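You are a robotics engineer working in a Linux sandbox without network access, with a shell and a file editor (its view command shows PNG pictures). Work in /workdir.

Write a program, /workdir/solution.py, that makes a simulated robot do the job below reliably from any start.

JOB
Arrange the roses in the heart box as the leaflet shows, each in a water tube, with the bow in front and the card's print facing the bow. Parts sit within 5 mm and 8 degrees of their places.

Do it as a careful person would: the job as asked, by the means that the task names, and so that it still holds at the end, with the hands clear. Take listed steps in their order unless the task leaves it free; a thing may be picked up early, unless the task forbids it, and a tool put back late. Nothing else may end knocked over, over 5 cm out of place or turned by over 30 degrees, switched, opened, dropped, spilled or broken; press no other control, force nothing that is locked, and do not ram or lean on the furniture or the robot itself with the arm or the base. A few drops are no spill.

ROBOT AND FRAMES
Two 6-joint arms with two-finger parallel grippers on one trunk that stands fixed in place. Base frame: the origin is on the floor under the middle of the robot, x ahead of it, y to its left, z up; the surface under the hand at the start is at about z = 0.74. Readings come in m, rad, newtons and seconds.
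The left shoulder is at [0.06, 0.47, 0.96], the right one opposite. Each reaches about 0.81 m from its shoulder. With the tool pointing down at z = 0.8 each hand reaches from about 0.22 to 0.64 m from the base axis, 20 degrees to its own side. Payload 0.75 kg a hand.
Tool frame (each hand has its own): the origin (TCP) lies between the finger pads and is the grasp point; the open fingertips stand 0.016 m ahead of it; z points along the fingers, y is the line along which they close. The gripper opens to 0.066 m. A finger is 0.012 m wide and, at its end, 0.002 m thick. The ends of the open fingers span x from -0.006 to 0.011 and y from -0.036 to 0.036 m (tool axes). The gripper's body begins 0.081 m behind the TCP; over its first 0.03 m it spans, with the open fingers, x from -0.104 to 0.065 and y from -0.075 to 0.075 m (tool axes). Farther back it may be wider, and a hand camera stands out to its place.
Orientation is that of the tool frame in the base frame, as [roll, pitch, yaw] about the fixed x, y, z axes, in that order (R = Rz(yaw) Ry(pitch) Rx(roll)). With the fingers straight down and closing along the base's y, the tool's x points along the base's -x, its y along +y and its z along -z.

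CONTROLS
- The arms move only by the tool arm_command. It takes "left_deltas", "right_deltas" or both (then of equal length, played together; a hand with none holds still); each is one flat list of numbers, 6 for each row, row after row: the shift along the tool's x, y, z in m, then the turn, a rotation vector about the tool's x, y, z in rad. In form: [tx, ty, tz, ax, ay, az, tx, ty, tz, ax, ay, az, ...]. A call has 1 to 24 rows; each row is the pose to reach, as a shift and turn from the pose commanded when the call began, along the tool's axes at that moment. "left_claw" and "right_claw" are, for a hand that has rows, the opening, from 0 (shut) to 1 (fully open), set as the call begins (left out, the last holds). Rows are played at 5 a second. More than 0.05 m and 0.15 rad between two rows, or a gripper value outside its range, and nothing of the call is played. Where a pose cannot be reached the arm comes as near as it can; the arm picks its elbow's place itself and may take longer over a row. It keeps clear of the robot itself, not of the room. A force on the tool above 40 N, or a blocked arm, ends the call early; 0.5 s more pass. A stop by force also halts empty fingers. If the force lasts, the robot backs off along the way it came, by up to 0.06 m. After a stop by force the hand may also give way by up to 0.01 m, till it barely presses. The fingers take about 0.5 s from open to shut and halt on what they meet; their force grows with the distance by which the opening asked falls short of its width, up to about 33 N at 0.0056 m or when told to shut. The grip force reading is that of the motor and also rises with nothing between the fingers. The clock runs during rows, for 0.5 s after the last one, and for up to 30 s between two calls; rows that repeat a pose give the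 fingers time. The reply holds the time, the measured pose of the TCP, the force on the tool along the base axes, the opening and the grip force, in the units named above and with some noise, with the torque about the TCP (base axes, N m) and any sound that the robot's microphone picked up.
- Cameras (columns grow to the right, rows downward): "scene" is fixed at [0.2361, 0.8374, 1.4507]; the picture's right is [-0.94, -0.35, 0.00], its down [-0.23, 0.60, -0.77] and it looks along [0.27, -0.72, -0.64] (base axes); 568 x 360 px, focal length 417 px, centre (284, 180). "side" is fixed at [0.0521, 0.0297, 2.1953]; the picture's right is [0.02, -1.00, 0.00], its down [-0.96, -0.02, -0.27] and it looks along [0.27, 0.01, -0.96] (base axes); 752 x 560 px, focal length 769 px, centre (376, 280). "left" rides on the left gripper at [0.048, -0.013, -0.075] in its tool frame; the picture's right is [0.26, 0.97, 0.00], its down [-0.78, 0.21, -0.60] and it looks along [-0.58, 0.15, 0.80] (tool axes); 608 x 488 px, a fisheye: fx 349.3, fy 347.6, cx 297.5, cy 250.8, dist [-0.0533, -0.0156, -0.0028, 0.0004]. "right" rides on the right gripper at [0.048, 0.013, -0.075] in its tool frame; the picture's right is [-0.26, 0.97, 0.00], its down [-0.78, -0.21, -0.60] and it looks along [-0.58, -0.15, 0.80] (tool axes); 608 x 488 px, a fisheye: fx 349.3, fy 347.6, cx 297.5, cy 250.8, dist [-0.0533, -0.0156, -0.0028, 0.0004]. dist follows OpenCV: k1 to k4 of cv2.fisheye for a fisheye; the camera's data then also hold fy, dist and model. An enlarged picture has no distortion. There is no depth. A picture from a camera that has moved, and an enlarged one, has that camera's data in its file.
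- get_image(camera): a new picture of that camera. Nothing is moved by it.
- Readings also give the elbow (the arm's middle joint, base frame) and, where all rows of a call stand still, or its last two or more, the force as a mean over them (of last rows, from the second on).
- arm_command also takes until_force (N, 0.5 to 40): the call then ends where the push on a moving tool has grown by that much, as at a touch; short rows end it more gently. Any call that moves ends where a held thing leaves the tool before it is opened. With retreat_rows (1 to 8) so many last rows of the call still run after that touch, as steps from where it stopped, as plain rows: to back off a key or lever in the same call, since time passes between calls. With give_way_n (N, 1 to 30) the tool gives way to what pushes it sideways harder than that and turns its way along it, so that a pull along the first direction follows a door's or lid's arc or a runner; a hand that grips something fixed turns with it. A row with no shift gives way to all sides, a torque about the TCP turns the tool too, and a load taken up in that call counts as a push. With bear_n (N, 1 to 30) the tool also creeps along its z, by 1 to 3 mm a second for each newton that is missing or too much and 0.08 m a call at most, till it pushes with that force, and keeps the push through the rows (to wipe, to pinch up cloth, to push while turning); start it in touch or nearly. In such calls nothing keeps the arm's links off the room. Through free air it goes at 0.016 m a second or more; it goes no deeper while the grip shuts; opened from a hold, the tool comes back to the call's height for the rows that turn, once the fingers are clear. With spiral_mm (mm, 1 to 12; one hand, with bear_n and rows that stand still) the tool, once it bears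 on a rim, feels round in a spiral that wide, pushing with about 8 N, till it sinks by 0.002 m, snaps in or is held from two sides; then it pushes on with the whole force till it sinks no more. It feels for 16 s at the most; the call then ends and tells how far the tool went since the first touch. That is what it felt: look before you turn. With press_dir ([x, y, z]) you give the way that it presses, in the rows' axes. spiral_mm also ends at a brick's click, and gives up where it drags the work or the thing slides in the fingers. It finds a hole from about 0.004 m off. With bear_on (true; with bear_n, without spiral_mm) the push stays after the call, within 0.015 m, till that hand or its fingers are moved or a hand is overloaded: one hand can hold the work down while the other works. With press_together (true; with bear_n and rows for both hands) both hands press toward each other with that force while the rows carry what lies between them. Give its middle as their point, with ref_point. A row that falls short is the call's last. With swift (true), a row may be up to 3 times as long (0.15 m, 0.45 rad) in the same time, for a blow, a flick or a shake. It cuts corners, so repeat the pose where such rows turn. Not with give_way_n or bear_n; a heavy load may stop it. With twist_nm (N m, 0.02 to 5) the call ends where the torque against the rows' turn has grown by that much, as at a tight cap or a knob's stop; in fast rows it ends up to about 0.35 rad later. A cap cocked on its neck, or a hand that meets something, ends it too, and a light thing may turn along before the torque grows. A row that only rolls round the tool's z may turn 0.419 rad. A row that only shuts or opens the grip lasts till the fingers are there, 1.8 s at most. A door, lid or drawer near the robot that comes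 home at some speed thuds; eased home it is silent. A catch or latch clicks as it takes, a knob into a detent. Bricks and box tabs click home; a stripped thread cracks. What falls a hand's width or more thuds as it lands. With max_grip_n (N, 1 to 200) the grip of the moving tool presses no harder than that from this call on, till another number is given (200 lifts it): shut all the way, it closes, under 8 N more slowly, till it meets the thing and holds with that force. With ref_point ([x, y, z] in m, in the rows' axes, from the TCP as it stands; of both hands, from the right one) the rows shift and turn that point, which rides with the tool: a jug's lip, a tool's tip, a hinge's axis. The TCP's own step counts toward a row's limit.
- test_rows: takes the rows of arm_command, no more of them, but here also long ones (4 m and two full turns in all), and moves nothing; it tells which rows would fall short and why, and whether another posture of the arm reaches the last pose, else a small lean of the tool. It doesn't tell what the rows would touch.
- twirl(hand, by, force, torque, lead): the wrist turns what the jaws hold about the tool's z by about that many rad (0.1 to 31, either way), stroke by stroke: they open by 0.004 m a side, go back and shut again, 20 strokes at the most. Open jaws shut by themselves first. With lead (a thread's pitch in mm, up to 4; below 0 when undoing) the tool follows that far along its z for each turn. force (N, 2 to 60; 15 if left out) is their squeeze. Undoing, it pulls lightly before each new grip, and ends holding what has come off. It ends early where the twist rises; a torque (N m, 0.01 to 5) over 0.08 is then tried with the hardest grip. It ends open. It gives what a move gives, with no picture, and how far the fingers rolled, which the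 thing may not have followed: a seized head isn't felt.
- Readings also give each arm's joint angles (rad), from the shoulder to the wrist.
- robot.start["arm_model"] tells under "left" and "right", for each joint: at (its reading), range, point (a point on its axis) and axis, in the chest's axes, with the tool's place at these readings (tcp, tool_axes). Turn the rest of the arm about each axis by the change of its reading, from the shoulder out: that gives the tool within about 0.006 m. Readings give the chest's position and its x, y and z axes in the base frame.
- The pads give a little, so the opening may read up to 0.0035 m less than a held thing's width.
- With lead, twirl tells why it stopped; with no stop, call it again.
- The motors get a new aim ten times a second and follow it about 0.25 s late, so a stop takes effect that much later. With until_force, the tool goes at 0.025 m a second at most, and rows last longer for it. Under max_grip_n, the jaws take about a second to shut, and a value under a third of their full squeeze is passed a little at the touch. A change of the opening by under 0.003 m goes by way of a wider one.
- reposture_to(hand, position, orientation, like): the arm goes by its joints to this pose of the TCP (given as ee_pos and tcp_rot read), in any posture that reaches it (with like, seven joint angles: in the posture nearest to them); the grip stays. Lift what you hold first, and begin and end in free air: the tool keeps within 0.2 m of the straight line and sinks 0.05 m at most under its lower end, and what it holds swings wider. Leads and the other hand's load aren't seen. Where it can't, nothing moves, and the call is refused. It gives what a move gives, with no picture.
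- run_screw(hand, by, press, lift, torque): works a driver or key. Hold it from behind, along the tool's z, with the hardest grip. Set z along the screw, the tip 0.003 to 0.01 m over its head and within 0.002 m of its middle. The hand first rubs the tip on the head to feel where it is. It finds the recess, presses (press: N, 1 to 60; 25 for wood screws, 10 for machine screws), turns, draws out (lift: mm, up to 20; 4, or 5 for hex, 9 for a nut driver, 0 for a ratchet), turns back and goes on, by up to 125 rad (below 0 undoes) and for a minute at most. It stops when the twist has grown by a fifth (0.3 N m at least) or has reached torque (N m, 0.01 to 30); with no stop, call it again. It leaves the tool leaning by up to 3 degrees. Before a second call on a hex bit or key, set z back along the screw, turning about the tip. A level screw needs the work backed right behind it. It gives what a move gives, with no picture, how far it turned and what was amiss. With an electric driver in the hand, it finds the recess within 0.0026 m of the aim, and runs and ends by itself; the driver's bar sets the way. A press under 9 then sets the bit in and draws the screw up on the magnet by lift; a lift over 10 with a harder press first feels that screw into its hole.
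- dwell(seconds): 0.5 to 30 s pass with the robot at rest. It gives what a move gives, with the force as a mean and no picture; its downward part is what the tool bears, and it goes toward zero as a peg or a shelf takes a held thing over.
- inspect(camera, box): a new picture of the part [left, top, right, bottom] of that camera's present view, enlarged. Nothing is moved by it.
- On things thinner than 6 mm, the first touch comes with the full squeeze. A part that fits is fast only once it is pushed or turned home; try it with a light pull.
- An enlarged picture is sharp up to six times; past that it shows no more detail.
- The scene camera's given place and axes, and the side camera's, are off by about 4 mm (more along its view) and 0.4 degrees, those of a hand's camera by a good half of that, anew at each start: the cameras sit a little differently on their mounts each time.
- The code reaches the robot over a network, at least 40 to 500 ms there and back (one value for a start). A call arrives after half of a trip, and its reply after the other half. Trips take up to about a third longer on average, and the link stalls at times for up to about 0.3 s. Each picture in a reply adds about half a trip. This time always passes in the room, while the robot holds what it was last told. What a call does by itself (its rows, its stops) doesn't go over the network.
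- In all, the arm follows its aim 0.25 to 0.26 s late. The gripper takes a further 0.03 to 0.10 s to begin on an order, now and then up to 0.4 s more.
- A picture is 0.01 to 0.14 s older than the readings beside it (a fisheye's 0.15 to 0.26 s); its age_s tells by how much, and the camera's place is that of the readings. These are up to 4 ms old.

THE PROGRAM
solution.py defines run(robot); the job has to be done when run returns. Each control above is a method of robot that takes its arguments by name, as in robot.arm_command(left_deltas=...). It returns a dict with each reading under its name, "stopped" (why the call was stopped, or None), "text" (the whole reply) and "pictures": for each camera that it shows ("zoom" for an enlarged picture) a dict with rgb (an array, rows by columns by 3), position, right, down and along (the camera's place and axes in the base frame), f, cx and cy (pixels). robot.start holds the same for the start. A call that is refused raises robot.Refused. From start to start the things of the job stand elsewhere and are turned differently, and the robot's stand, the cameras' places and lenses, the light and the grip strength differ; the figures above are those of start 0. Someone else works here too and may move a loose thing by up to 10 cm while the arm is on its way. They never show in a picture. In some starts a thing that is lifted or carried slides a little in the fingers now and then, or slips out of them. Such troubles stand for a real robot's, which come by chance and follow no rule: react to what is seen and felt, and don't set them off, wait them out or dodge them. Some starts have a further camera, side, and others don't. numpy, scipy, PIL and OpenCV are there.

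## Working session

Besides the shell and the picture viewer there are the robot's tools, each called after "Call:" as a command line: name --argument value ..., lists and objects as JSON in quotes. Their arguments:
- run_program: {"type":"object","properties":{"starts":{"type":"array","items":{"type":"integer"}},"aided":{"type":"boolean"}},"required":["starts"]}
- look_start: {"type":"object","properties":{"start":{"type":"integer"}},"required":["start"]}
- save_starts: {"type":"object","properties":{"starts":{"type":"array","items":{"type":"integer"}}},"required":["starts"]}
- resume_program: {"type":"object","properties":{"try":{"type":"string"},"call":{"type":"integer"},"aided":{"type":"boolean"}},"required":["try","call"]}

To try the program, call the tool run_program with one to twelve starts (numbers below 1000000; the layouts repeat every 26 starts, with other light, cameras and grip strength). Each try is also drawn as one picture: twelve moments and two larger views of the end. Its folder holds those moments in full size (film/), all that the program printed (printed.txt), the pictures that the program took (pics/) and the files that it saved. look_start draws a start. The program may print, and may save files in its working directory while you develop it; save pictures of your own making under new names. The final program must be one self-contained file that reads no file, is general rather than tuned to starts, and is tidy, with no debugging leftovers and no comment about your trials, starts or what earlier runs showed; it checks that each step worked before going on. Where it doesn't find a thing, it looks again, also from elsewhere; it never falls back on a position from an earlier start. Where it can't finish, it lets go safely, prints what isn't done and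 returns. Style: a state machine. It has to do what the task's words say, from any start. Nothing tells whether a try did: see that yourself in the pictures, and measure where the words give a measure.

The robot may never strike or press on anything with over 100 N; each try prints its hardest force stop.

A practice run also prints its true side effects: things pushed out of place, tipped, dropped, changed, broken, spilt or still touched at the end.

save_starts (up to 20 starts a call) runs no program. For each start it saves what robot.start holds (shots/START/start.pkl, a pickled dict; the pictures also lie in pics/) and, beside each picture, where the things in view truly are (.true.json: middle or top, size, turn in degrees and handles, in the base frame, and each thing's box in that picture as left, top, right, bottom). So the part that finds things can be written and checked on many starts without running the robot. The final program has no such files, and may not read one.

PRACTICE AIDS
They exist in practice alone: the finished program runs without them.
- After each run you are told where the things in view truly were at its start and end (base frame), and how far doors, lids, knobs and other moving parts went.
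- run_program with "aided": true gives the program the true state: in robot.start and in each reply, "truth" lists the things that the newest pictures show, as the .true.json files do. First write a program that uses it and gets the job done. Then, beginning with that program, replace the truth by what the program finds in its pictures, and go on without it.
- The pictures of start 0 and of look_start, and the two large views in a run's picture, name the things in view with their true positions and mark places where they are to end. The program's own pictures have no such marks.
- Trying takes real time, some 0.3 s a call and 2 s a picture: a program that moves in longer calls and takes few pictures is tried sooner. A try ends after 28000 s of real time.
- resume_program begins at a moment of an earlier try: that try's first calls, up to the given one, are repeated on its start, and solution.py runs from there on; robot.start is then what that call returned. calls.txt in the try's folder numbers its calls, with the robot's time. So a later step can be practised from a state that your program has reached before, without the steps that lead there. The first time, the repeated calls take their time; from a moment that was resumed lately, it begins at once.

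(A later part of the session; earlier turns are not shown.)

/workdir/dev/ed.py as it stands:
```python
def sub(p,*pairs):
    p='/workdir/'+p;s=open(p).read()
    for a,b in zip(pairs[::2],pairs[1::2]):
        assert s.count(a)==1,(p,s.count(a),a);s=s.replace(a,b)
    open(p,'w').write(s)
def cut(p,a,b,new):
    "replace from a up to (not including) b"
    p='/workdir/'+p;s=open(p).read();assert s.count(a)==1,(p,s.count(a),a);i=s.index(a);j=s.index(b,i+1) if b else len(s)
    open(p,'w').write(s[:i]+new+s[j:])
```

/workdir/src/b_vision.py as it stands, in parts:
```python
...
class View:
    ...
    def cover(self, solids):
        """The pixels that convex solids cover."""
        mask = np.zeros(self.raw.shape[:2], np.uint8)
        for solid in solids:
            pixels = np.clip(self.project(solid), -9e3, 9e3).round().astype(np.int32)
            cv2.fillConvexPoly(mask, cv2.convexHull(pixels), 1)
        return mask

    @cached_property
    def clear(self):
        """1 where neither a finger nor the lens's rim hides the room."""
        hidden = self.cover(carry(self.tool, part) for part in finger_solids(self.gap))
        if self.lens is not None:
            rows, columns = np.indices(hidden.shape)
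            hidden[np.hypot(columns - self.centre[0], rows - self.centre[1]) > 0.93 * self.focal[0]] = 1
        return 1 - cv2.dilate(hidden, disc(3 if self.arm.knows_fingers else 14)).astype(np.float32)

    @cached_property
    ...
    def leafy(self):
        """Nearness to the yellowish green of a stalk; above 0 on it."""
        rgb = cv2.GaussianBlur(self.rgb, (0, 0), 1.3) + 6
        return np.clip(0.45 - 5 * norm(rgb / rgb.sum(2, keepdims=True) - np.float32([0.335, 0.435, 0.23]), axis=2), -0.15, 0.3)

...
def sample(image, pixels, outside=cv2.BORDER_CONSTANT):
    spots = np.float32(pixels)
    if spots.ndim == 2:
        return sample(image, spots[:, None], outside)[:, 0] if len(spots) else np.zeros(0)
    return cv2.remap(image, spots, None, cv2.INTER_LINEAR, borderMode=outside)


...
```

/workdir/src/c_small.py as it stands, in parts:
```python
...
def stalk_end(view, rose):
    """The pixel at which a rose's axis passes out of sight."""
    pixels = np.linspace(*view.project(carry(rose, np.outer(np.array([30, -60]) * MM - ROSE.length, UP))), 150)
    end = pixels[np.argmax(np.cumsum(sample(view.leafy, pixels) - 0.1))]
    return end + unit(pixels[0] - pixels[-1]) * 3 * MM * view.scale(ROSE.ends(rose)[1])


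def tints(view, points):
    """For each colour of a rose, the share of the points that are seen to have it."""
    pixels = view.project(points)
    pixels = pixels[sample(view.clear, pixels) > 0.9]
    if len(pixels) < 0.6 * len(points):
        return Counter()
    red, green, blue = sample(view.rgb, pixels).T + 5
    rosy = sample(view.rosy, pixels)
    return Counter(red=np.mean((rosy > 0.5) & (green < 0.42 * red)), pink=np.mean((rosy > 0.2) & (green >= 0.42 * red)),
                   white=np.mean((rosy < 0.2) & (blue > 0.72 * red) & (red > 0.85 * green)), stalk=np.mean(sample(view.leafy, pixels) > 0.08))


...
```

View /workdir/out/a.png

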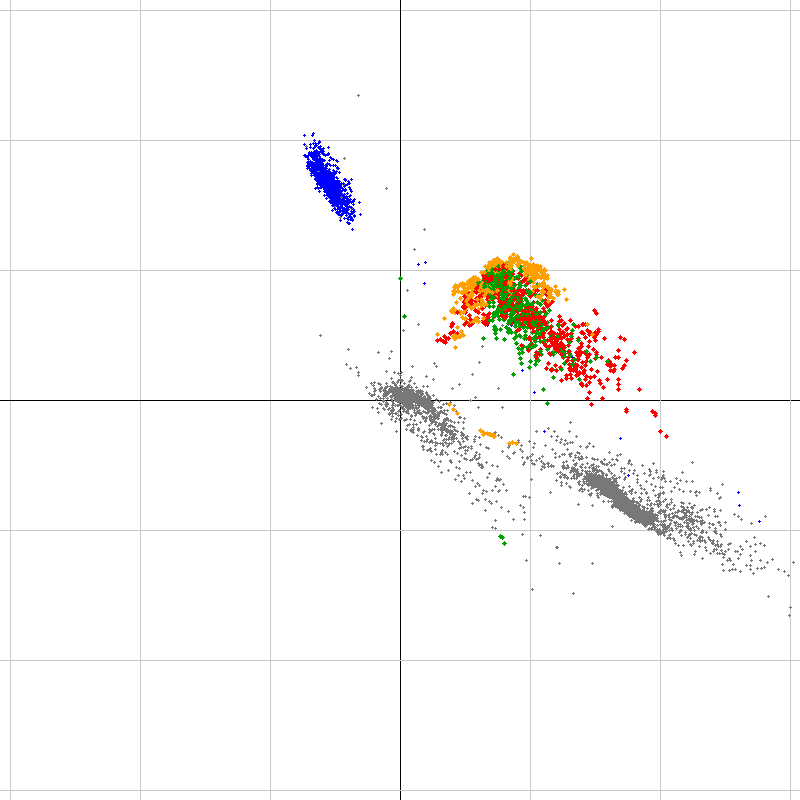

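```bash
cd /workdir && cat > /tmp/e1.py <<'E'
exec(open('/workdir/dev/ed.py').read())
cut('src/b_vision.py','        """Nearness to the yellowish','    @cached_property\n    def gold','''        """Above 0.25 on a stalk, which is greener than wood and gold, and yellower than a tube."""
        rgb = cv2.GaussianBlur(self.rgb, (0, 0), 1.3) + 6
        shares = rgb / rgb.sum(2, keepdims=True)
        return np.clip((shares @ np.float32([[-2.75, 5, -2.25], [-7.1, 7.9, 0.4], [6.95, -1.05, -4.55]]).T).min(2), 0, 0.5)

''')
sub('src/c_small.py','pixels) - 0.1))]','pixels) - 0.22))]','sample(view.leafy, pixels) > 0.08','sample(view.leafy, pixels) > 0.25')
E
python3 /tmp/e1.py; dev/lg.sh 019 153 "STATE set_part rose 4" 14;  dev/lg.sh 018 109 "STATE set_part rose 4" 13; for s in 131 140 146 149 153; do dev/lg.sh 019 $s "STATE set_part the bow" 20 | sed '/find_card/q' | grep "fit#"; done;  python3 dev/fits.py 019_153:191,192,195 018_109:179,180,183 -w -s 500 -c 3
```

```text
STATE set_part rose 4 (red) t=647 call 405 cpu 102
 move left set_part [2.6 3 -1.1 0 -0.1 0.1] gap 47.1
 change 0.007 pic 142
 fit#178 fit_held sup 0.92 n 163 [-0 0 0 -0.6 1.5 0]
 fit#179 find_mouth sup 0.81 n 58 [0.8 -1.9 0]
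 settle [0.2 1 -0.6 0.1 -0.1 0.3]
 move left enter [-0.6 -1.1 -1.2 0 -0 -0.2] gap 47.1
 fit#180 fit_held sup 0.85 n 160 [-0 0 0 0.6 0.7 0]
 move left seat [-0.8 -0 0.1 -0.1 -0.1 -0.1] gap 47.1
STATE check_part rose 4 (red) t=712 call 415 cpu 139
 fit#181 bloom red sup 1.00 n 100 [-0 -0 0]
 TRUTH short red rose [0.545, 0.122, 0.815] 84.0 1 [0.752, 0.877]
STATE take_rose rose 5 (red) t=712 call 417 cpu 139
 fit#182 recognise rose rack sup 1.00 n 66 [-0.9 -0.3 -0 0 0 0.7]
STATE set_part rose 4 (red) t=625 call 402 cpu 62
 move left enter [2.4 3.6 0.3 -0 -0.2 0.5] gap 44.3
 fit#166 fit_held sup 0.93 n 191 [0 -0.2 0 -4.1 0.7 0]
 fit#167 find_mouth sup 0.88 n 58 [0.5 -1.3 0]
 move left enter [-0.5 -1 -5.4 -0.2 0.3 -0.6] gap 44.3
 settle [-0.1 -0.1 0.3 -0.1 -0.3 0]
 move left enter [-0.3 -1.4 0.5 0 -0 -0.2] gap 44.3
 fit#168 fit_held sup 0.74 n 173 [0 0.4 0 0 0.2 0]
 move left seat [0.7 -0.9 0.6 0.2 0 0.1] gap 44.3
STATE check_part rose 4 (red) t=642 call 411 cpu 66
 fit#169 bloom red sup 1.00 n 100 [-0 0 0]
 TRUTH short red rose [0.612, 0.348, 0.815] 9.0 0 [0.753, 0.877]
STATE take_rose rose 5 (red) t=642 call 413 cpu 66
 fit#238 fit_held sup 0.69 n 108 [0 -0.1 0 -0.5 2.3 0]
 fit#239 find_mouth sup 0.73 n 75 [-0.1 1.2 0]
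 fit#240 fit_held sup 0.67 n 114 [0 -0.1 0 -3.4 0.5 0]
 fit#241 find_mouth sup 0.73 n 75 [0.1 0.1 0]
 fit#242 fit_held sup 0.52 n 79 [-0 0 0 1.5 -2.4 0]
 fit#243 misfit sup 0.78 n 182 [0 0.3 3.1 -0.5 0 0.1]
 fit#240 fit_held sup 0.54 n 123 [-0 -0.1 0 -0.9 10.6 0.1]
 fit#241 find_mouth sup 0.57 n 21 [0.9 0.5 0]
 fit#242 fit_held sup 0.62 n 109 [0 -0.1 0 -1.7 -6.3 -0.1]
 fit#243 find_mouth sup 0.73 n 75 [0.3 0.5 0]
 fit#244 fit_held sup 0.75 n 104 [0 0 0 0.5 -1.3 0]
 fit#245 find_mouth sup 0.63 n 75 [0.2 -0.1 0]
 fit#246 fit_held sup 0.79 n 49 [0 0 0 1.3 -4.8 0.1]
 fit#247 fit_held sup 0.68 n 105 [0 0 0 -0 0.5 -0]
 fit#248 find_mouth sup 0.70 n 75 [-0.2 0.9 0]
 fit#249 fit_held sup 0.50 n 78 [0 0 0 1.2 -1 -0]
 fit#266 fit_held sup 0.67 n 84 [0 -0.1 0 -0.6 1 -0]
 fit#267 find_mouth sup 0.77 n 75 [-2.5 -1.3 0]
 fit#268 fit_held sup 0.54 n 46 [0 0 0 1.3 -2.3 0]
 fit#269 misfit sup 0.74 n 181 [0 2.1 3.4 -0.9 0 -1]
 fit#241 fit_held sup 0.74 n 103 [-0 0.1 0 0.1 1.1 -0]
 fit#242 find_mouth sup 0.71 n 75 [0.7 0.9 0]
 fit#243 fit_held sup 0.42 n 76 [-0 -0.1 0 -0 -0.8 0]
 fit#244 misfit sup 0.68 n 179 [-0 0.2 0.8 -0.2 0 -0.9]
 fit#240 fit_held sup 0.75 n 76 [0 0.1 0 0.2 1 -0]
 fit#241 find_mouth sup 0.83 n 75 [0.3 0.1 0]
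 fit#242 fit_held sup 0.68 n 57 [0 0 0 -0.1 -0.9 -0]
 fit#243 misfit sup 0.48 n 180 [-0 -0.9 0.5 -0.5 -0 0.1]
 fit#244 recognise box sup 0.75 n 102 [-3.9 2.2 -1.3 0 0 -1.8]
 fit#245 recognise box sup 0.77 n 102 [-0.9 2.2 -1.2 0 0 -1.5]
 fit#246 misfit sup 0.48 n 183 [0 2.6 0.7 0.1 0 -8.1]
 fit#247 recognise pick block sup 0.84 n 82 [0.9 -0.6 3.3 0 0 -1.7]
 fit#248 recognise pick block sup 0.94 n 82 [-0.7 1 3 0 0 -0.5]
 fit#249 examine sup 0.23 n 195 [-5.3 -8.1 0 -0.1 0.1 3.6]
```

```bash
cd /workdir; ls; wc -l src/*.py; cat dev/mk.sh; cat src/a_geometry.py src/a_parts.py src/b_arm.py
```

```text
__pycache__
dev
out
pics
runs
shots
solution.py
src
start0
   86 src/a_geometry.py
   93 src/a_parts.py
  151 src/b_arm.py
  314 src/b_vision.py
  139 src/c_find.py
  184 src/c_small.py
   41 src/d_calibrate.py
  199 src/e_hand.py
  508 src/f_job.py
 1715 total
#!/bin/bash
# usage: mk.sh [extra files]
cd /workdir; for f in src/*.py; do cat $f; echo; echo; done > solution.py; for f in "$@"; do cat $f; done >> solution.py; python3 -m py_compile solution.py
from collections import Counter, namedtuple
from dataclasses import dataclass
from functools import cached_property
from itertools import chain, product
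from typing import Callable

import numpy as np
import cv2
from scipy import ndimage
from scipy.optimize import least_squares
from scipy.spatial.transform import Rotation

MM = 1e-3
DEG = np.pi / 180
TABLE = 0.74
UP = np.array([0.0, 0.0, 1.0])
inv = np.linalg.inv
norm = np.linalg.norm


class Trouble(Exception):
    """A step did not come off."""


# ---------------------------------------------------------------- poses

def frame(shift=(0, 0, 0), turn=(0, 0, 0)):
    pose = np.eye(4)
    pose[:3, :3] = cv2.Rodrigues(np.array(turn, float))[0]
    pose[:3, 3] = shift
    return pose


def twist(pose):
    return np.r_[pose[:3, 3], Rotation.from_matrix(pose[:3, :3]).as_rotvec()]


def flat(x, y, yaw=0.0, z=TABLE):
    return frame((x, y, z), (0, 0, yaw))


def carry(pose, points):
    return np.asarray(points) @ pose[:3, :3].T + pose[:3, 3]


def shifted(pose, shift):
    return frame(shift) @ pose


def at_height(pose, z):
    return shifted(pose, UP * (z - pose[2, 3]))


def raised(pose, height):
    return pose @ frame(UP * height)


def spun(pose, angle):
    return pose @ frame(turn=UP * angle)


def heading(vector):
    return np.arctan2(vector[1], vector[0])


def wrap(angle, period=2 * np.pi):
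    return (angle + period / 2) % period - period / 2


def unit(vector):
    return vector / (norm(vector, axis=-1, keepdims=True) + 1e-12)


def swing(start, end):
    """The smallest turn that takes one direction to another."""
    axis = np.cross(start, end)
    return unit(axis) * np.arctan2(norm(axis), np.dot(start, end))


def tool_pose(point, yaw=0.0, tilt=0.0):
    """Fingers down, the camera facing `yaw`, the fingertips swung that way by `tilt`."""
    return frame(point, (0, 0, yaw)) @ frame(turn=(0, np.pi - tilt, 0))


def level(pose, z=TABLE):
    return flat(*pose[:2, 3], heading(pose[:, 0]), z)
# ---------------------------------------------------------------- the shapes of the parts

def circle(radius, z, centre=(0, 0), count=24):
    angle = np.arange(count) * 2 * np.pi / count
    return np.column_stack([centre[0] + radius * np.cos(angle), centre[1] + radius * np.sin(angle), np.full(count, z)])


def cylinder(radius, low, high, centre=(0, 0)):
    return np.vstack([circle(radius, low, centre), circle(radius, high, centre)])


def rectangle(half_x, half_y, z):
    return np.array([[half_x, half_y, z], [-half_x, half_y, z], [-half_x, -half_y, z], [half_x, -half_y, z]])


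def block(half_x, half_y, low, high):
    return np.vstack([rectangle(half_x, half_y, low), rectangle(half_x, half_y, high)])


def filled(solid):
    """Points all over a convex solid."""
    return solid if len(solid) > 20 else np.unique(np.linspace(solid[:, None], solid, 7).reshape(-1, 3).round(3), axis=0)


def heart(radius, z, spacing=6 * MM):
    """A heart's outline about the middle socket; x runs from the point to the cleft."""
    angle = np.linspace(-np.arcsin(LOBE[1] / radius), 135 * DEG, 40)
    lobe = np.column_stack([LOBE[0] + radius * np.cos(angle), LOBE[1] + radius * np.sin(angle), np.full(40, z)])
    point = [LOBE[0] - LOBE[1] - radius * np.sqrt(2), 0, z]
    return resample(np.vstack([lobe, point, lobe[:0:-1] * [1, -1, 1]]), spacing)


def finger_solids(gap):
    """Slices of both fingers, in the tool's frame."""
    cuts = [np.array([[x * MM, gap / 2 + y * MM, z * MM] for x in across for y in through]) for z, across, through in FINGER]
    return [np.vstack(pair) * [1, side, 1] for side in (1, -1) for pair in zip(cuts, cuts[1:])]


def clearance(points, gap):
    """How far points, given in the tool's frame, stay from the fingers and the gripper's body."""
    x, y, z = points.T / MM
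    depth, across, through = zip(*FINGER[::-1])
    back, front, inner, outer = (np.interp(z, depth, column) for column in np.hstack([across, through]).T)
    side = abs(y) - gap / 2 / MM
    fingers = np.max([back - x, x - front, inner - side, side - outer, z - 15], 0)
    body = np.max([-104 - x, x - 70, abs(y) - 75, z + 72], 0)
    return np.minimum(fingers, body).min(initial=1e3) * MM


def tube_solids(foot, hidden=0.0):
    """A tube from `hidden` above its foot up."""
    body = cylinder(7.6 * MM, max(hidden, 5 * MM), 65 * MM)
    return [np.vstack([circle(5 * MM, hidden), body]) + foot, cylinder(9.65 * MM, 65 * MM, 75 * MM) + foot]


def stick_solid(length, hidden=0.0):
    """A pick's pointed stick, hanging from the origin."""
    return np.vstack([rectangle(MM, MM, hidden - length), block(3 * MM, 3 * MM, max(hidden, 5 * MM) - length, 0)])


def stalk_solid(tip, hidden=0.0):
    return np.vstack([circle(1.5 * MM, hidden), cylinder(3 * MM, max(hidden, 5 * MM), 77 * MM)]) + tip


def bloom_solid(tip, margin=0.0):
    return np.vstack([circle(radius * MM + margin, z * MM) for z, radius in BLOOM]) + tip


FINGER = [(15, (-2, 9), (-0.5, 2)), (-20, (-13.5, 16), (3, 17)), (-45, (-23, 21), (5, 29)), (-56, (-28, 28), (6, 35)),
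          (-75, (-28, 28), (6, 38))]
FINGER_LINES = [((6.5, 32.77, 14.5), (-0.5, 32.63, 14.1), 8), ((9.4, 35.72, 12.3), (15.84, 49.85, -20), 16),
                ((-1.77, 32.89, 11.3), (-20.55, 38.25, -40), 20)]
GRIPPER = np.array(list(product((-104, 65), (-75, 75), (-81, -111)))) * MM
DECK_FRONT, DECK_TOP = 0.183, 0.833  # of the deck on which the arms stand
BLOOM = [(79, 4), (89, 14), (113, 25), (116, 25), (123, 12)]
LOBE = np.array([0.9, 46.8]) * MM
SOCKETS = np.array([[0, 0, 0], [-1, -1, 0], [-1, 1, 0], [1, -1, 0], [1, 1, 0], [0, -2, 0], [0, 2, 0], [-2, 0, 0]]) * 38.89 * MM
CLEFT_SOCKET, POINT_SOCKET = np.array([[32.5, 0, 54], [-119.5, 0, 54]]) * MM
BOX_FLOOR, SOCKET_RIM, CAP_TOP, BOX_RIM = 4 * MM, 44 * MM, 82 * MM, 86 * MM
TUBE_RACK = np.array([47, 95, 28]) * MM
TUBE_HOLES = np.array([[x, y, 8] for x in (-24, 24) for y in (72, 24, -24, -72)]) * MM
ROSE_RACK = np.array([101, 101, 48]) * MM
ROSE_HOLES = np.array([[x, y, 8] for x in (-80, 0, 80) for y in (-80, 0, 80)]) * MM
PICK_BLOCK = np.array([21.5, 61.5, 38]) * MM
BOW_HOLE, HOLDER_HOLE = np.array([[0, -40, 10], [0, 39, 10]]) * MM
CARD_BLOCK = np.array([30, 18, 20]) * MM
CARD_SOLID, CARD_MIDDLE = block(37.5 * MM, 0.6 * MM, -25 * MM, 25 * MM), 33 * MM
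CARD_DOT = circle(3.7 * MM, 0, (0, -5.7 * MM))[:, [0, 2, 1]]
CLIP = np.vstack([rectangle(3 * MM, 14 * MM, -10 * MM), rectangle(4.1 * MM, 14 * MM, 10 * MM)])
BOW_CROWN = np.vstack([block(34 * MM, 8 * MM, -11 * MM, 13 * MM), rectangle(20 * MM, 7 * MM, -30 * MM)])
BOW_KNOT = np.vstack([block(6.7 * MM, 6.7 * MM, -9 * MM, 0), rectangle(4 * MM, 4 * MM, 3.5 * MM)])
BOW_LOOP = np.array([[x, side * y, z] for x, y in ((6, 1.3), (20, 6.7), (26, 6.8), (30, 5.5), (31.8, 2))
                     for side in (1, -1) for z in (x / 30 - 9.7, 0.43 * x - 1)]) * MM
# ---------------------------------------------------------------- an arm

class Arm:
    """One arm with its camera. Poses are true ones: the joints' zero errors are taken out."""

    UPPER, CROOK, FORE, HAND = 0.3, 0.0595, 0.3, 0.1998
    STRETCH = 0.59
    SPAN = 66 * MM

    def __init__(self, robot, name):
        self.robot, self.name = robot, name
        self.shoulder = np.add(robot.start["chest position"], robot.start["arm_model"][name]["point"][1])
        self.senses = np.array([-1, 1, 1, -1, 1, -1] if name == "left" else [1] * 6)
        self.note(robot.start)
        self.command = self.read
        self.zero = np.zeros(6)
        self.trim = np.zeros(6)
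        self.camera = robot.start["pictures"][name]
        self.mount = self.given_mount = inv(self.read) @ camera_pose(self.camera)
        self.gains = np.ones(3)
        self.knows_fingers = False

    def note(self, reply):
        self.read = frame(reply[self.name + "_ee_pos"], Rotation.from_euler("xyz", reply[self.name + "_tcp_rot"]).as_rotvec())
        self.gap = reply[self.name + "_finger_gap"]

    def joints(self, pose):
        wrist = self.wrist(pose)
        upper, crook = np.hypot(self.UPPER, self.CROOK), np.arctan2(self.CROOK, self.UPPER)
        bend = np.arccos(np.clip((wrist @ wrist - upper ** 2 - self.FORE ** 2) / (2 * upper * self.FORE), -1, 1))
        lift = np.arctan2(norm(wrist[:2]), wrist[2]) - np.arctan2(self.FORE * np.sin(bend), upper + self.FORE * np.cos(bend))
        forearm = Rotation.from_euler("ZY", [heading(wrist), lift + bend])
        return np.r_[heading(wrist), lift - crook, bend + crook, (forearm.inv() * Rotation.from_matrix(pose[:3, :3])).as_euler("ZYZ")]

    def forward(self, q):
        return (frame(self.shoulder, (0, 0, q[0])) @ frame(turn=(0, q[1], 0)) @ frame((self.CROOK, 0, self.UPPER), (0, q[2], 0))
                @ frame((0, 0, self.FORE), (0, 0, q[3])) @ frame(turn=(0, q[4], 0)) @ frame((0, 0, self.HAND), (0, 0, q[5])))

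    def wrist(self, pose):
        return pose[:3, 3] - self.HAND * pose[:3, 2] - self.shoulder

    def corrected(self, read):
        return self.forward(self.joints(read) + self.zero)

    @property
    def pose(self):
        return self.corrected(self.read)

    def bearing(self, point):
        return heading(point[:2] - self.shoulder[:2])

    def reaches(self, pose):
        return norm(self.wrist(pose)) <= self.STRETCH and self.joints(pose)[1] < 1.19

    def leaned(self, pose, angle, about=None):
        """The pose with the wrist leaning toward the shoulder."""
        about = pose[:3, 3] if about is None else about
        return frame(about, unit(np.cross(about - self.shoulder, UP)) * angle) @ shifted(pose, -about)

    def within_reach(self, pose):
        for _ in range(60):
            if not self.reaches(pose):
                pose = self.leaned(pose, DEG)
        return pose

    def line(self, start, end, speed, ease):
        """Poses along a straight line, with the wrist turning the way that its joints allow."""
        first, last = self.joints(start), self.joints(end)
        length = norm((end - start)[:3, 3])
        turn = max(abs(last - first)[3:].max(), norm(twist(inv(start) @ end)[3:]))
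        marks = list(np.linspace(0, 1, int(max(length / (0.2 * speed), turn / 0.13)) + 2)[1:])
        span = max(length, 0.2 * turn)
        if ease and span / len(marks) > 8 * MM:
            marks.insert(-1, 1 - 3 * MM / span)
        for mark in marks:
            pose, straight = self.forward(first + mark * (last - first)), start + mark * (end - start)
            pose = frame(turn=swing(pose[:3, 2], straight[:3, 2])) @ pose
            pose[:3, 3] = straight[:3, 3]
            yield pose

    def play(self, poses, **options):
        """Sends poses as rows."""
        fine = []
        for start, end in zip([self.command] + poses, poses):
            step = twist(inv(start) @ end)
            count = int(max(norm(step[:3]) / 0.048, norm(step[3:]) / 0.145)) + 1
            fine += [start @ frame(step[:3] * k / count, step[3:] * k / count) for k in range(1, count + 1)]
        for first in range(0, len(fine), 24):
            batch = fine[first:first + 24]
            rows = np.ravel([twist(inv(self.command) @ pose) for pose in batch]).tolist()
            reply = self.robot.arm_command(**{self.name + "_deltas": rows}, **options)
            self.note(reply)
            self.command = batch[-1]
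            if reply["stopped"] or "out of reach" in reply["text"]:
                self.command = self.read
                raise Trouble(f"the {self.name} arm stopped: {reply['stopped'] or 'out of reach'}")

    def regain(self):
        """In free air, gives the arm its usual posture and a command that is known exactly."""
        pose = self.command = self.within_reach(self.read)
        self.note(self.robot.reposture_to(hand=self.name, position=pose[:3, 3].tolist(),
                                          orientation=Rotation.from_matrix(pose[:3, :3]).as_euler("xyz").tolist(),
                                          like=np.insert(self.joints(pose) * self.senses, 2, 0).tolist()))
        self.trim[:] = 0

    def lags(self, q):
        """How far the joints rest behind their command, by sag and friction, after turning back and after turning on."""
        reach, slope = norm(self.wrist(self.forward(q))[:2]), q[1] + q[2]
        sag = [0, 4.8 - 52 * reach, -8 * np.sin(slope), 11.5 * np.sin(slope) * np.sin(q[3]) * np.sin(q[4]),
               -11.5 * (np.cos(slope) * np.sin(q[4]) + np.sin(slope) * np.cos(q[3]) * np.cos(q[4])), 0]
        return (sag + np.outer([-1, 1], [2.6, 0.6 + 31 * reach, 6.5, 2.8, 3, 2.9])) * 1e-3 + self.trim

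    def move(self, *targets, speed=0.22, free=True, **options):
        """Goes through the targets, leading each joint by its lag; in free air it learns what is left of that nearby."""
        path = [self.pose]
        for target in targets:
            path += self.line(path[-1], target, speed, target is targets[-1])
        self.trim *= np.exp(-norm((path[-1] - path[0])[:3, 3]) / 0.1)
        aim, rest, way, poses = self.joints(self.command), self.joints(self.read), np.zeros(6), []
        for pose in path[1:]:
            goal = self.joints(pose) - self.zero
            lags = self.lags(goal)
            moves = (abs(goal - rest) > 1e-3) | ((goal - rest) * way > 0)
            way, rest = np.where(moves, np.sign(goal - rest), way), np.where(moves, goal, rest)
            aim = np.where(moves, goal + np.where(way > 0, lags[1], lags[0]), np.clip(aim, *(rest + lags)))
            poses.append(self.forward(aim))
        self.play(poses, **options)
        if free:
            self.trim = np.clip(self.trim + 0.4 * abs(way) * (rest - self.joints(self.read)), -0.01, 0.01)

    def settle(self, target, tolerance=1.3 * MM):
        for _ in range(4):
            if norm((self.pose - target)[:3, 3] * [1, 1, 0.7]) > tolerance:
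                self.move(target, speed=0.03)

    def opening(self, gap):
        return {self.name + "_claw": min(gap / self.SPAN, 1.0)}

    def grip(self, gap, rows=3, **options):
        self.play([self.command] * rows, **self.opening(gap), **options)

    def look(self, points=None, margin=15 * MM):
        """The camera's picture, or an enlarged one of some points."""
        if points is None:
            return View(self, self.robot.get_image(camera=self.name)["pictures"][self.name])
        whole = View(self, self.camera, self.read)
        pixels = whole.project(np.array(points))
        half = np.clip(np.ptp(pixels, axis=0).max() / 2 + margin * whole.scale(np.mean(points, 0)), 45, 240)
        centre = np.clip((pixels.min(0) + pixels.max(0)) / 2, half, whole.size - half)
        box = [int(edge) for edge in np.r_[centre - half, centre + half]]
        return View(self, self.robot.inspect(camera=self.name, box=box)["pictures"]["zoom"])
```

```bash
cd /workdir; cat src/b_vision.py src/c_find.py
```

```text
# ---------------------------------------------------------------- pictures

class View:
    """A picture of a hand's camera, placed by that arm's present calibration."""

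    def __init__(self, arm, picture, read=None):
        self.arm, self.gap, self.picture, self.raw = arm, arm.gap, picture, picture["rgb"]
        self.read = camera_pose(picture) @ inv(arm.given_mount) if read is None else read
        self.focal = np.array([picture["f"], picture.get("fy", picture["f"])])
        self.centre = np.array([picture["cx"], picture["cy"]]) - 0.5
        self.lens = picture["dist"] if picture.get("model") == "fisheye" else None
        self.size = np.array(self.raw.shape[1::-1])
        self.tool = self.arm.corrected(self.read)
        self.pose = self.tool @ self.arm.mount
        self.eye = self.pose[:3, 3]

    def again(self):
        """The same picture under the arm's newest calibration."""
        view = View(self.arm, self.picture)
        view.gap = self.gap
        return view

    def bend(self, angle):
        return 1 + sum(k * angle ** (2 * i + 2) for i, k in enumerate(self.lens))

    def project(self, points):
        local = (points - self.eye) @ self.pose[:3, :3]
        if self.lens is None:
            return local[..., :2] / np.maximum(local[..., 2:], MM) * self.focal + self.centre
        radius = norm(local[..., :2], axis=-1, keepdims=True) + 1e-12
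        angle = np.minimum(np.arctan2(radius, local[..., 2:]), 1.4)
        return local[..., :2] * (angle * self.bend(angle) / radius) * self.focal + self.centre

    def rays(self, pixels):
        plane = (np.asarray(pixels, float) - self.centre) / self.focal
        if self.lens is not None:
            angle = radius = np.clip(norm(plane, axis=-1, keepdims=True), 1e-9, 1.15)
            for _ in range(12):
                angle = radius / self.bend(angle)
            plane = unit(plane) * np.tan(angle)
        return unit(np.concatenate([plane, np.ones_like(plane[..., :1])], -1)) @ self.pose[:3, :3].T

    def on_level(self, pixels, z):
        rays = self.rays(pixels)
        return self.eye + rays * (z - self.eye[2]) / np.minimum(rays[..., 2:], -0.02)

    def scale(self, point):
        """Pixels to the metre at a point."""
        return self.focal[0] / norm(point - self.eye)

    def cover(self, solids):
        """The pixels that convex solids cover."""
        mask = np.zeros(self.raw.shape[:2], np.uint8)
        for solid in solids:
            pixels = np.clip(self.project(solid), -9e3, 9e3).round().astype(np.int32)
            cv2.fillConvexPoly(mask, cv2.convexHull(pixels), 1)
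        return mask

    @cached_property
    def clear(self):
        """1 where neither a finger nor the lens's rim hides the room."""
        hidden = self.cover(carry(self.tool, part) for part in finger_solids(self.gap))
        if self.lens is not None:
            rows, columns = np.indices(hidden.shape)
            hidden[np.hypot(columns - self.centre[0], rows - self.centre[1]) > 0.93 * self.focal[0]] = 1
        return 1 - cv2.dilate(hidden, disc(3 if self.arm.knows_fingers else 14)).astype(np.float32)

    @cached_property
    def rgb(self):
        return cv2.GaussianBlur(self.raw * self.arm.gains.astype(np.float32), (0, 0), 0.7)

    def blend(self, *weights):
        return self.rgb @ np.float32(weights) / (self.rgb.sum(2) + 45)

    @cached_property
    def colour(self):
        return np.log(self.rgb + 20)

    @cached_property
    def light(self):
        return np.log(self.rgb.mean(2) + 20)

    @cached_property
    def dark(self):
        value = np.log(self.rgb.max(2) + 20)
        return np.clip((np.median(value[self.clear > 0]) - value) / 0.55, 0, 1)

    @cached_property
    def green(self):
        return np.clip(np.minimum(self.blend(-6, 6, 0), self.blend(0, 12, -12)), 0, 1)

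    @cached_property
    def leafy(self):
        """Above 0.25 on a stalk, which is greener than wood and gold, and yellower than a tube."""
        rgb = cv2.GaussianBlur(self.rgb, (0, 0), 1.3) + 6
        shares = rgb / rgb.sum(2, keepdims=True)
        return np.clip((shares @ np.float32([[-2.75, 5, -2.25], [-7.1, 7.9, 0.4], [6.95, -1.05, -4.55]]).T).min(2), 0, 0.5)

    @cached_property
    def gold(self):
        return np.clip(np.minimum(self.blend(-12, 21, -9), self.blend(8, -3, -5)), 0, 1)

    @cached_property
    def rosy(self):
        return np.clip(np.minimum(self.blend(7, -15, 8), self.blend(10, -10, 0)), 0, 1)

    @cached_property
    def warm(self):
        return np.clip(self.blend(5, 0, -5), 0, 1)

    @cached_property
    def yellow(self):
        return self.blend(0, 5, -5)


def camera_pose(picture):
    axes = np.array([picture["right"], picture["down"], picture["along"]]).T
    return frame(picture["position"], Rotation.from_matrix(axes).as_rotvec())


def disc(radius):
    reach = int(radius)
    return (np.hypot(*np.mgrid[-reach:reach + 1, -reach:reach + 1]) <= radius).astype(np.uint8)


def sample(image, pixels, outside=cv2.BORDER_CONSTANT):
    spots = np.float32(pixels)
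    if spots.ndim == 2:
        return sample(image, spots[:, None], outside)[:, 0] if len(spots) else np.zeros(0)
    return cv2.remap(image, spots, None, cv2.INTER_LINEAR, borderMode=outside)


class Plan:
    """A square of the table as seen from straight above: rows along x, columns along y."""

    def __init__(self, centre, half, step, reach=np.inf):
        self.step = step
        ticks = np.arange(-half, half + step / 2, step)
        self.xy = np.dstack(np.meshgrid(centre[0] + ticks, centre[1] + ticks, indexing="ij"))
        self.beyond = norm(self.xy - centre[:2], axis=2) > reach

    def level(self, view, image, z):
        """The image laid on the level z, and where that is in sight."""
        pixels = view.project(np.dstack([self.xy, np.full(self.xy.shape[:2], z)]))
        return sample(image, pixels, cv2.BORDER_REPLICATE), sample(view.clear, pixels)

    def mean(self, image, outer, inner=0.0):
        """Means over a disc or ring about each cell."""
        reach = int(outer / self.step) + 1
        radius = np.hypot(*np.mgrid[-reach:reach + 1, -reach:reach + 1])
        kernel = np.clip(outer / self.step - radius + 0.5, 0, 1)
        if inner:
            kernel -= np.clip(inner / self.step - radius + 0.5, 0, 1)
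        return cv2.filter2D(image, -1, np.float32(kernel / kernel.sum()))

    def contrast(self, image, seen, limit):
        """How far each cell stands out from what is round it."""
        around = self.mean(image * seen, 18 * MM) / (self.mean(seen, 18 * MM) + 1e-3)
        return self.mean(np.clip(image - around, -limit, limit) * seen, 3 * MM)

    def footprint(self, view, image, height):
        """Where an upright block may stand whose colour the image marks: from -0.5 (not) to 0.5."""
        levels = [self.level(view, image, TABLE + z) for z in (0, height)]
        return self.mean(np.min([np.clip(2 * value - 0.9, -0.5, 0.5) * seen for value, seen in levels], 0), 3 * MM)

    def search(self, layers, yaws):
        """Where a pattern scores best. A layer is a score map and the pattern's points on it."""
        best = (-np.inf, None)
        size = len(self.xy)
        rim = int(max(norm(points[:, :2], axis=1).max() for _, points in layers) / self.step) + 2
        padded = [np.pad(score, rim) for score, _ in layers]
        for yaw in yaws:
            total = np.float32(-1e3) * self.beyond
            for score, (_, points) in zip(padded, layers):
                for i, j in (carry(flat(0, 0, yaw), points)[:, :2] / self.step).round().astype(int) + rim:
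                    total += score[i:i + size, j:j + size]
            if total.max() > best[0]:
                best = total.max(), flat(*self.xy.reshape(-1, 2)[total.argmax()], yaw)
        return best[0] / sum(len(points) for _, points in layers), best[1]


# ---------------------------------------------------------------- fitting shapes to edges

Edges = namedtuple("Edges", "view image points normals")
Fit = namedtuple("Fit", "pose support count information")


def loop_edges(view, image, pose, loop):
    """The edge points of a closed curve, inside which the image is high."""
    pixels = view.project(carry(pose, loop))
    along = unit(np.roll(pixels, -1, 0) - np.roll(pixels, 1, 0))
    normals = along[:, ::-1] * [1, -1]
    return Edges(view, image, loop, normals * np.sign(np.sum(normals * (pixels - pixels.mean(0)))))


def line_edges(view, image, pose, start, end, count):
    points = np.linspace(start, end, count)
    along = unit(np.gradient(view.project(carry(pose, points)), axis=0))
    return Edges(view, image, points, along[:, ::-1] * [1, -1])


def outline_edges(view, image, pose, solids, spacing=2 * MM):
    """The silhouette of a body made of convex solids, inside which the image is high."""
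    eye = carry(inv(pose), view.eye)
    facing = frame(turn=swing(UP, unit(np.vstack(solids).mean(0) - eye)))[:3, :3]

    def picture(points):
        local = (points - eye) @ facing
        return np.float32(1e3 * local[:, :2] / local[:, 2:])

    hulls = [solid[cv2.convexHull(picture(solid), returnPoints=False)[:, 0]] for solid in solids]
    parts = []
    for hull in hulls:
        edges = loop_edges(view, image, pose, resample(hull, spacing))
        for other in (picture(other) for other in hulls if other is not hull):
            edges = only(edges, [cv2.pointPolygonTest(other, spot, True) < -3 for spot in picture(edges.points).tolist()])
        parts.append(edges)
    return Edges(view, image, np.vstack([e.points for e in parts]), np.vstack([e.normals for e in parts]))


def resample(loop, spacing):
    loop = np.vstack([loop, loop[:1]])
    length = np.r_[0, np.cumsum(norm(np.diff(loop, axis=0), axis=1))]
    marks = np.linspace(0, length[-1], max(8, int(length[-1] / spacing)), endpoint=False)
    return np.column_stack([np.interp(marks, length, column) for column in loop.T])


def only(edges, keep):
    keep = np.array(keep, bool)
    return edges._replace(points=edges.points[keep], normals=edges.normals[keep])


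def unhidden(edges, pose, hidden):
    return only(edges, sample(np.float32(hidden), edges.view.project(carry(pose, edges.points))) < 0.1)


def match_edges(edges, pose, reach, behind_fingers):
    """Looks across each edge point for the steepest fall of the image; gives the pixel and a weight."""
    view = edges.view
    pixels = view.project(carry(pose, edges.points))
    keep = np.all((pixels > 3) & (pixels < view.size - 4), axis=1)
    if behind_fingers:
        keep &= sample(view.clear, pixels) > 0.9
    edges, pixels = only(edges, keep), pixels[keep]
    if not keep.any():
        return edges, pixels, np.zeros(0)
    grain = np.sqrt(view.focal[0] / 350)
    count = int(max(2 * reach * view.scale(carry(pose, edges.points.mean(0))) / grain, 3)) + 4
    steps = np.arange(-count, count + 1) * grain / 2
    values = sample(edges.image, pixels[:, None] + edges.normals[:, None] * steps[:, None], cv2.BORDER_REPLICATE)
    fall = -2 * ndimage.gaussian_filter1d(values, 1.5, axis=1, order=1, mode="nearest")
    if fall.ndim == 3:
        fall = norm(fall, axis=2)
    peak = (fall[:, 3:-3] >= fall[:, 2:-4]) & (fall[:, 3:-3] > fall[:, 4:-2])
    best = 3 + np.argmax(peak * (np.sqrt(np.maximum(fall, 0)) * (1 - 0.5 * abs(steps / steps[-1])))[:, 3:-3], axis=1)
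    rows = np.arange(len(best))
    before, top, after = (fall[rows, best + k] for k in (-1, 0, 1))
    between = np.clip((after - before) / (2 * (2 * top - before - after) + 1e-9), -0.5, 0.5)
    found = pixels + edges.normals * (steps[best] + between * grain / 2)[:, None]
    return edges, found, np.clip(top / 0.04 - 0.25, 0, 1) * peak[rows, best - 3]


def fit_shape(shape, guess, slack, reaches=(5 * MM, 3 * MM, 1.5 * MM), behind_fingers=True):
    """Moves a pose till the edges shape(pose) lie on those of the pictures.

    slack is how far the guess may be off, as shifts and turns in its own axes.
    """
    slack = np.array(slack, float)
    free = np.flatnonzero(slack)
    state = np.zeros(6)
    support, count, information = 0.0, 0, np.zeros((6, 6))

    def posed(state):
        return guess @ frame(state[:3], state[3:])

    for reach in reaches:
        matches = [match_edges(edges, posed(state), reach, behind_fingers) for edges in shape(posed(state))]
        matches = [match for match in matches if len(match[2])]
        if not matches:
            return Fit(guess, 0.0, 0, information)
        strength = np.concatenate([weights for _, _, weights in matches])
        pixel = np.concatenate([np.full(len(w), 1 / e.view.scale(carry(guess, e.points.mean(0)))) for e, _, w in matches])

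        def misses(state):
            pose = posed(state)
            return pixel * np.concatenate([np.sum((e.view.project(carry(pose, e.points)) - found) * e.normals, 1)
                                           for e, found, _ in matches])

        noise = np.hypot(pixel, 0.3 * MM)
        for width in (1.0, 0.5, 0.25, 0.2):
            miss = misses(state)
            slope = np.column_stack([(misses(state + 1e-5 * np.eye(6)[k]) - miss) / 1e-5 for k in free])
            weights = strength / (1 + (miss / np.maximum(width * reach, 0.7 * pixel)) ** 2) ** 2 / noise ** 2
            information[np.ix_(free, free)] = slope.T @ (slope * weights[:, None])
            state[free] -= np.linalg.solve(information[np.ix_(free, free)] + np.diag(slack[free] ** -2),
                                           slope.T @ (weights * miss) + state[free] / slack[free] ** 2)
        support, count = np.mean(strength * (abs(misses(state)) < 1.5 * noise)), len(strength)
    return Fit(posed(state), support, count, information)


def best_fit(shape, guesses, slack, plain=0.85, **options):
    """The best supported fit from several guesses; a plainly good one ends the search."""
    fits = []
    for guess in guesses:
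        fits.append(fit_shape(shape, guess, slack, **options))
        if fits[-1].support > plain and fits[-1].count >= 24:
            break
    return max(fits, key=lambda fit: fit.support * np.sqrt(fit.count))


def around(pose, step, steps=2):
    """Poses on a grid about a pose, the nearest first."""
    shifts = sorted(product(range(-steps, steps + 1), range(-steps, steps + 1), [0]), key=norm)
    return [pose @ frame(np.multiply(shift, step)) for shift in shifts if norm(shift) <= steps]
# ---------------------------------------------------------------- what the things on the table look like

LOOSE = np.r_[[20 * MM] * 3, [4 * DEG] * 3]
ON_TABLE = np.r_[10 * MM, 10 * MM, 2 * MM, 0, 0, 4 * DEG]
WIDE = np.array([7, 5, 3, 1.5]) * MM


def finger_edges(view, image, pose):
    return [line_edges(view, image, pose, np.multiply(start, mirror), np.multiply(end, mirror), count)
            for start, end, count in FINGER_LINES for mirror in ([MM, MM, MM], [MM, -MM, MM])]


def visible(edges, pose, solids):
    """The edges that the solids do not hide."""
    hidden = edges[0].view.cover(carry(pose, solid) for solid in solids)
    return [unhidden(part, pose, hidden) for part in edges]


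def wood_edges(view, pose, size, load):
    outline = outline_edges(view, view.warm, pose, [block(size[0], size[1], 0, size[2])], size.max() / 15)
    return visible([outline], pose, load)


def full_rack_edges(view, pose):
    tubes = [solid for hole in TUBE_HOLES for solid in tube_solids(hole, 20 * MM)]
    return [outline_edges(view, view.green, pose, tubes, 4 * MM)] + rack_edges(view, pose)


def rack_edges(view, pose):
    return wood_edges(view, pose, TUBE_RACK, [cylinder(12 * MM, 20 * MM, 77 * MM) + hole for hole in TUBE_HOLES])


def rose_rack_edges(view, pose):
    return wood_edges(view, pose, ROSE_RACK, [bloom_solid(hole, 4 * MM) for hole in ROSE_HOLES])


def pick_block_edges(view, pose):
    load = [block(10 * MM, 36 * MM, 85 * MM, 115 * MM) + BOW_HOLE, block(6 * MM, 17 * MM, 125 * MM, 150 * MM) + HOLDER_HOLE]
    return wood_edges(view, pose, PICK_BLOCK, load)


def card_block_edges(view, pose):
    card = outline_edges(view, view.colour, pose, [CARD_SOLID + UP * CARD_MIDDLE], 3 * MM)
    return wood_edges(view, pose, CARD_BLOCK, [block(39 * MM, 2 * MM, 15 * MM, 60 * MM)]) + [only(card, card.points[:, 2] > CARD_BLOCK[2])]


def socket_edges(view, pose):
    return [loop_edges(view, -view.light, pose, circle(7.95 * MM, 37.8 * MM, socket, 16)) for socket in SOCKETS]


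def insert_edges(view, pose):
    plate = loop_edges(view, view.light, pose, heart(65.5 * MM, 3 * MM, 4 * MM))
    return socket_edges(view, pose) + visible([plate], pose, [cylinder(13 * MM, 0, 42 * MM, socket) for socket in SOCKETS])


def box_edges(view, pose):
    """The rim: its inner edge where the wall's outside faces the camera, else its outer edge."""
    edges = []
    for radius, side in ((67.3 * MM, 1), (70.3 * MM, -1)):
        rim = heart(radius, BOX_RIM, 4 * MM)
        outward = np.cross(unit(np.roll(rim, -1, 0) - np.roll(rim, 1, 0)), UP)
        facing = np.sum(outward * unit(carry(inv(pose), view.eye) - rim), 1)
        edges.append(only(loop_edges(view, -view.light, pose, rim), side * facing > 0.03))
    return edges


def box_change(before, after, box):
    """The share of the ground about the box's near side that has turned dark or light between two pictures."""
    ground = carry(box, np.vstack([heart(radius * MM, 0) for radius in range(50, 101, 5)]))
    ground = ground[norm(ground - after.eye, axis=1) < norm(box[:3, 3] - after.eye)]
    return np.mean(abs(np.subtract(*(sample(view.dark, view.project(ground)) for view in (before, after)))) > 0.5)


def wood_layers(plan, view, size):
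    wood = plan.footprint(view, view.warm, size[2])
    return [(sign * wood, resample(rectangle(*(size[:2] - sign * 5 * MM), 0), size[:2].sum() / 8)) for sign in (1, -1)]


def spot_full_rack(view, plan):
    layers = []
    for height in (45 * MM, 60 * MM, 77 * MM):
        green = np.prod(plan.level(view, view.green, TABLE + height), 0)
        layers.append((plan.mean(green, 6 * MM) - plan.mean(green, 22 * MM, 12 * MM), TUBE_HOLES))
    return [plan.search(layers, np.arange(-90, 90, 3) * DEG)]


def spot_rack(view, plan):
    return [plan.search(wood_layers(plan, view, TUBE_RACK), np.arange(-90, 90, 3) * DEG)]


def spot_rose_rack(view, plan):
    return [plan.search(wood_layers(plan, view, ROSE_RACK), np.arange(-45, 45, 2) * DEG)]


def spot_pick_block(view, plan):
    layers = wood_layers(plan, view, PICK_BLOCK)
    for hole, height in ((BOW_HOLE, 113 * MM), (HOLDER_HOLE, 145 * MM)):
        gold = plan.mean(np.prod(plan.level(view, view.gold, TABLE + height), 0), 4 * MM)
        layers.append((2 * np.minimum(gold, 0.4), hole + np.outer([-1, 0, 1], [0, 9 * MM, 0])))
    return [plan.search(layers, np.arange(0, 360, 4) * DEG)]


def spot_card_block(view, plan):
    return [plan.search(wood_layers(plan, view, CARD_BLOCK), np.arange(first, first + 45, 5) * DEG) for first in range(-180, 0, 45)]


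def spot_insert(view, plan):
    light, seen = plan.level(view, view.light, TABLE + 39 * MM)
    holes = np.clip(plan.mean(light, 14 * MM, 9 * MM) - plan.mean(light, 6 * MM), -0.2, 0.3) * (plan.mean(seen, 14 * MM) > 0.95)
    white = plan.contrast(*plan.level(view, view.light, TABLE + 3 * MM), 0.1)
    layers = [(3 * holes, SOCKETS), (white, heart(60 * MM, 0, 18 * MM)), (-white, heart(71 * MM, 0, 20 * MM))]
    return [plan.search(layers, np.arange(first, first + 90, 4) * DEG) for first in range(0, 360, 90)]


def spot_box(view, plan):
    white = 3 * plan.contrast(*plan.level(view, view.light, TABLE + BOX_RIM), 0.15) - plan.footprint(view, view.dark, BOX_RIM)
    layers = [(-white, heart(62 * MM, 0, 18 * MM)), (white, heart(78 * MM, 0, 20 * MM))]
    return [plan.search(layers, np.arange(first, first + 120, 4) * DEG) for first in (-60, 60, 180)]


Sight = namedtuple("Sight", "spot edges middle distance score")
SIGHTS = {
    "tubes": Sight(spot_full_rack, full_rack_edges, (0, 0, 0.04), 0.28, 0.3),
    "tube rack": Sight(spot_rack, rack_edges, (0, 0, 0.03), 0.30, 0.2),
    "rose rack": Sight(spot_rose_rack, rose_rack_edges, (0, 0, 0.08), 0.38, 0.2),
    "pick block": Sight(spot_pick_block, pick_block_edges, (0, 0, 0.08), 0.30, 0.3),
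    "card block": Sight(spot_card_block, card_block_edges, (0, 0, 0.03), 0.28, 0.25),
    "insert": Sight(spot_insert, insert_edges, (-0.03, 0, 0.02), 0.32, 0.08),
    "box": Sight(spot_box, box_edges, (-0.03, 0, 0.08), 0.33, 0.15),
}


def recognise(view, name, slack=ON_TABLE, near=None, load=()):
    """The best fit of a thing, near a pose or anywhere in a picture, or None. It may bear a load of solids."""
    sight = SIGHTS[name]
    plan = Plan(view.on_level(view.centre * [1, 0.7], TABLE), 0.27, 3 * MM) if near is None else Plan(near[:3, 3], 0.27, 3 * MM, 0.14)
    guesses = [guess for score, guess in sight.spot(view, plan) if score > sight.score] + ([] if near is None else [near])
    fits = [fit_shape(lambda pose: visible(sight.edges(view, pose), pose, load), guess, slack, WIDE) for guess in guesses]
    return max((fit for fit in fits if fit.support > 0.58 and fit.count > 30), key=lambda fit: fit.support, default=None)
```

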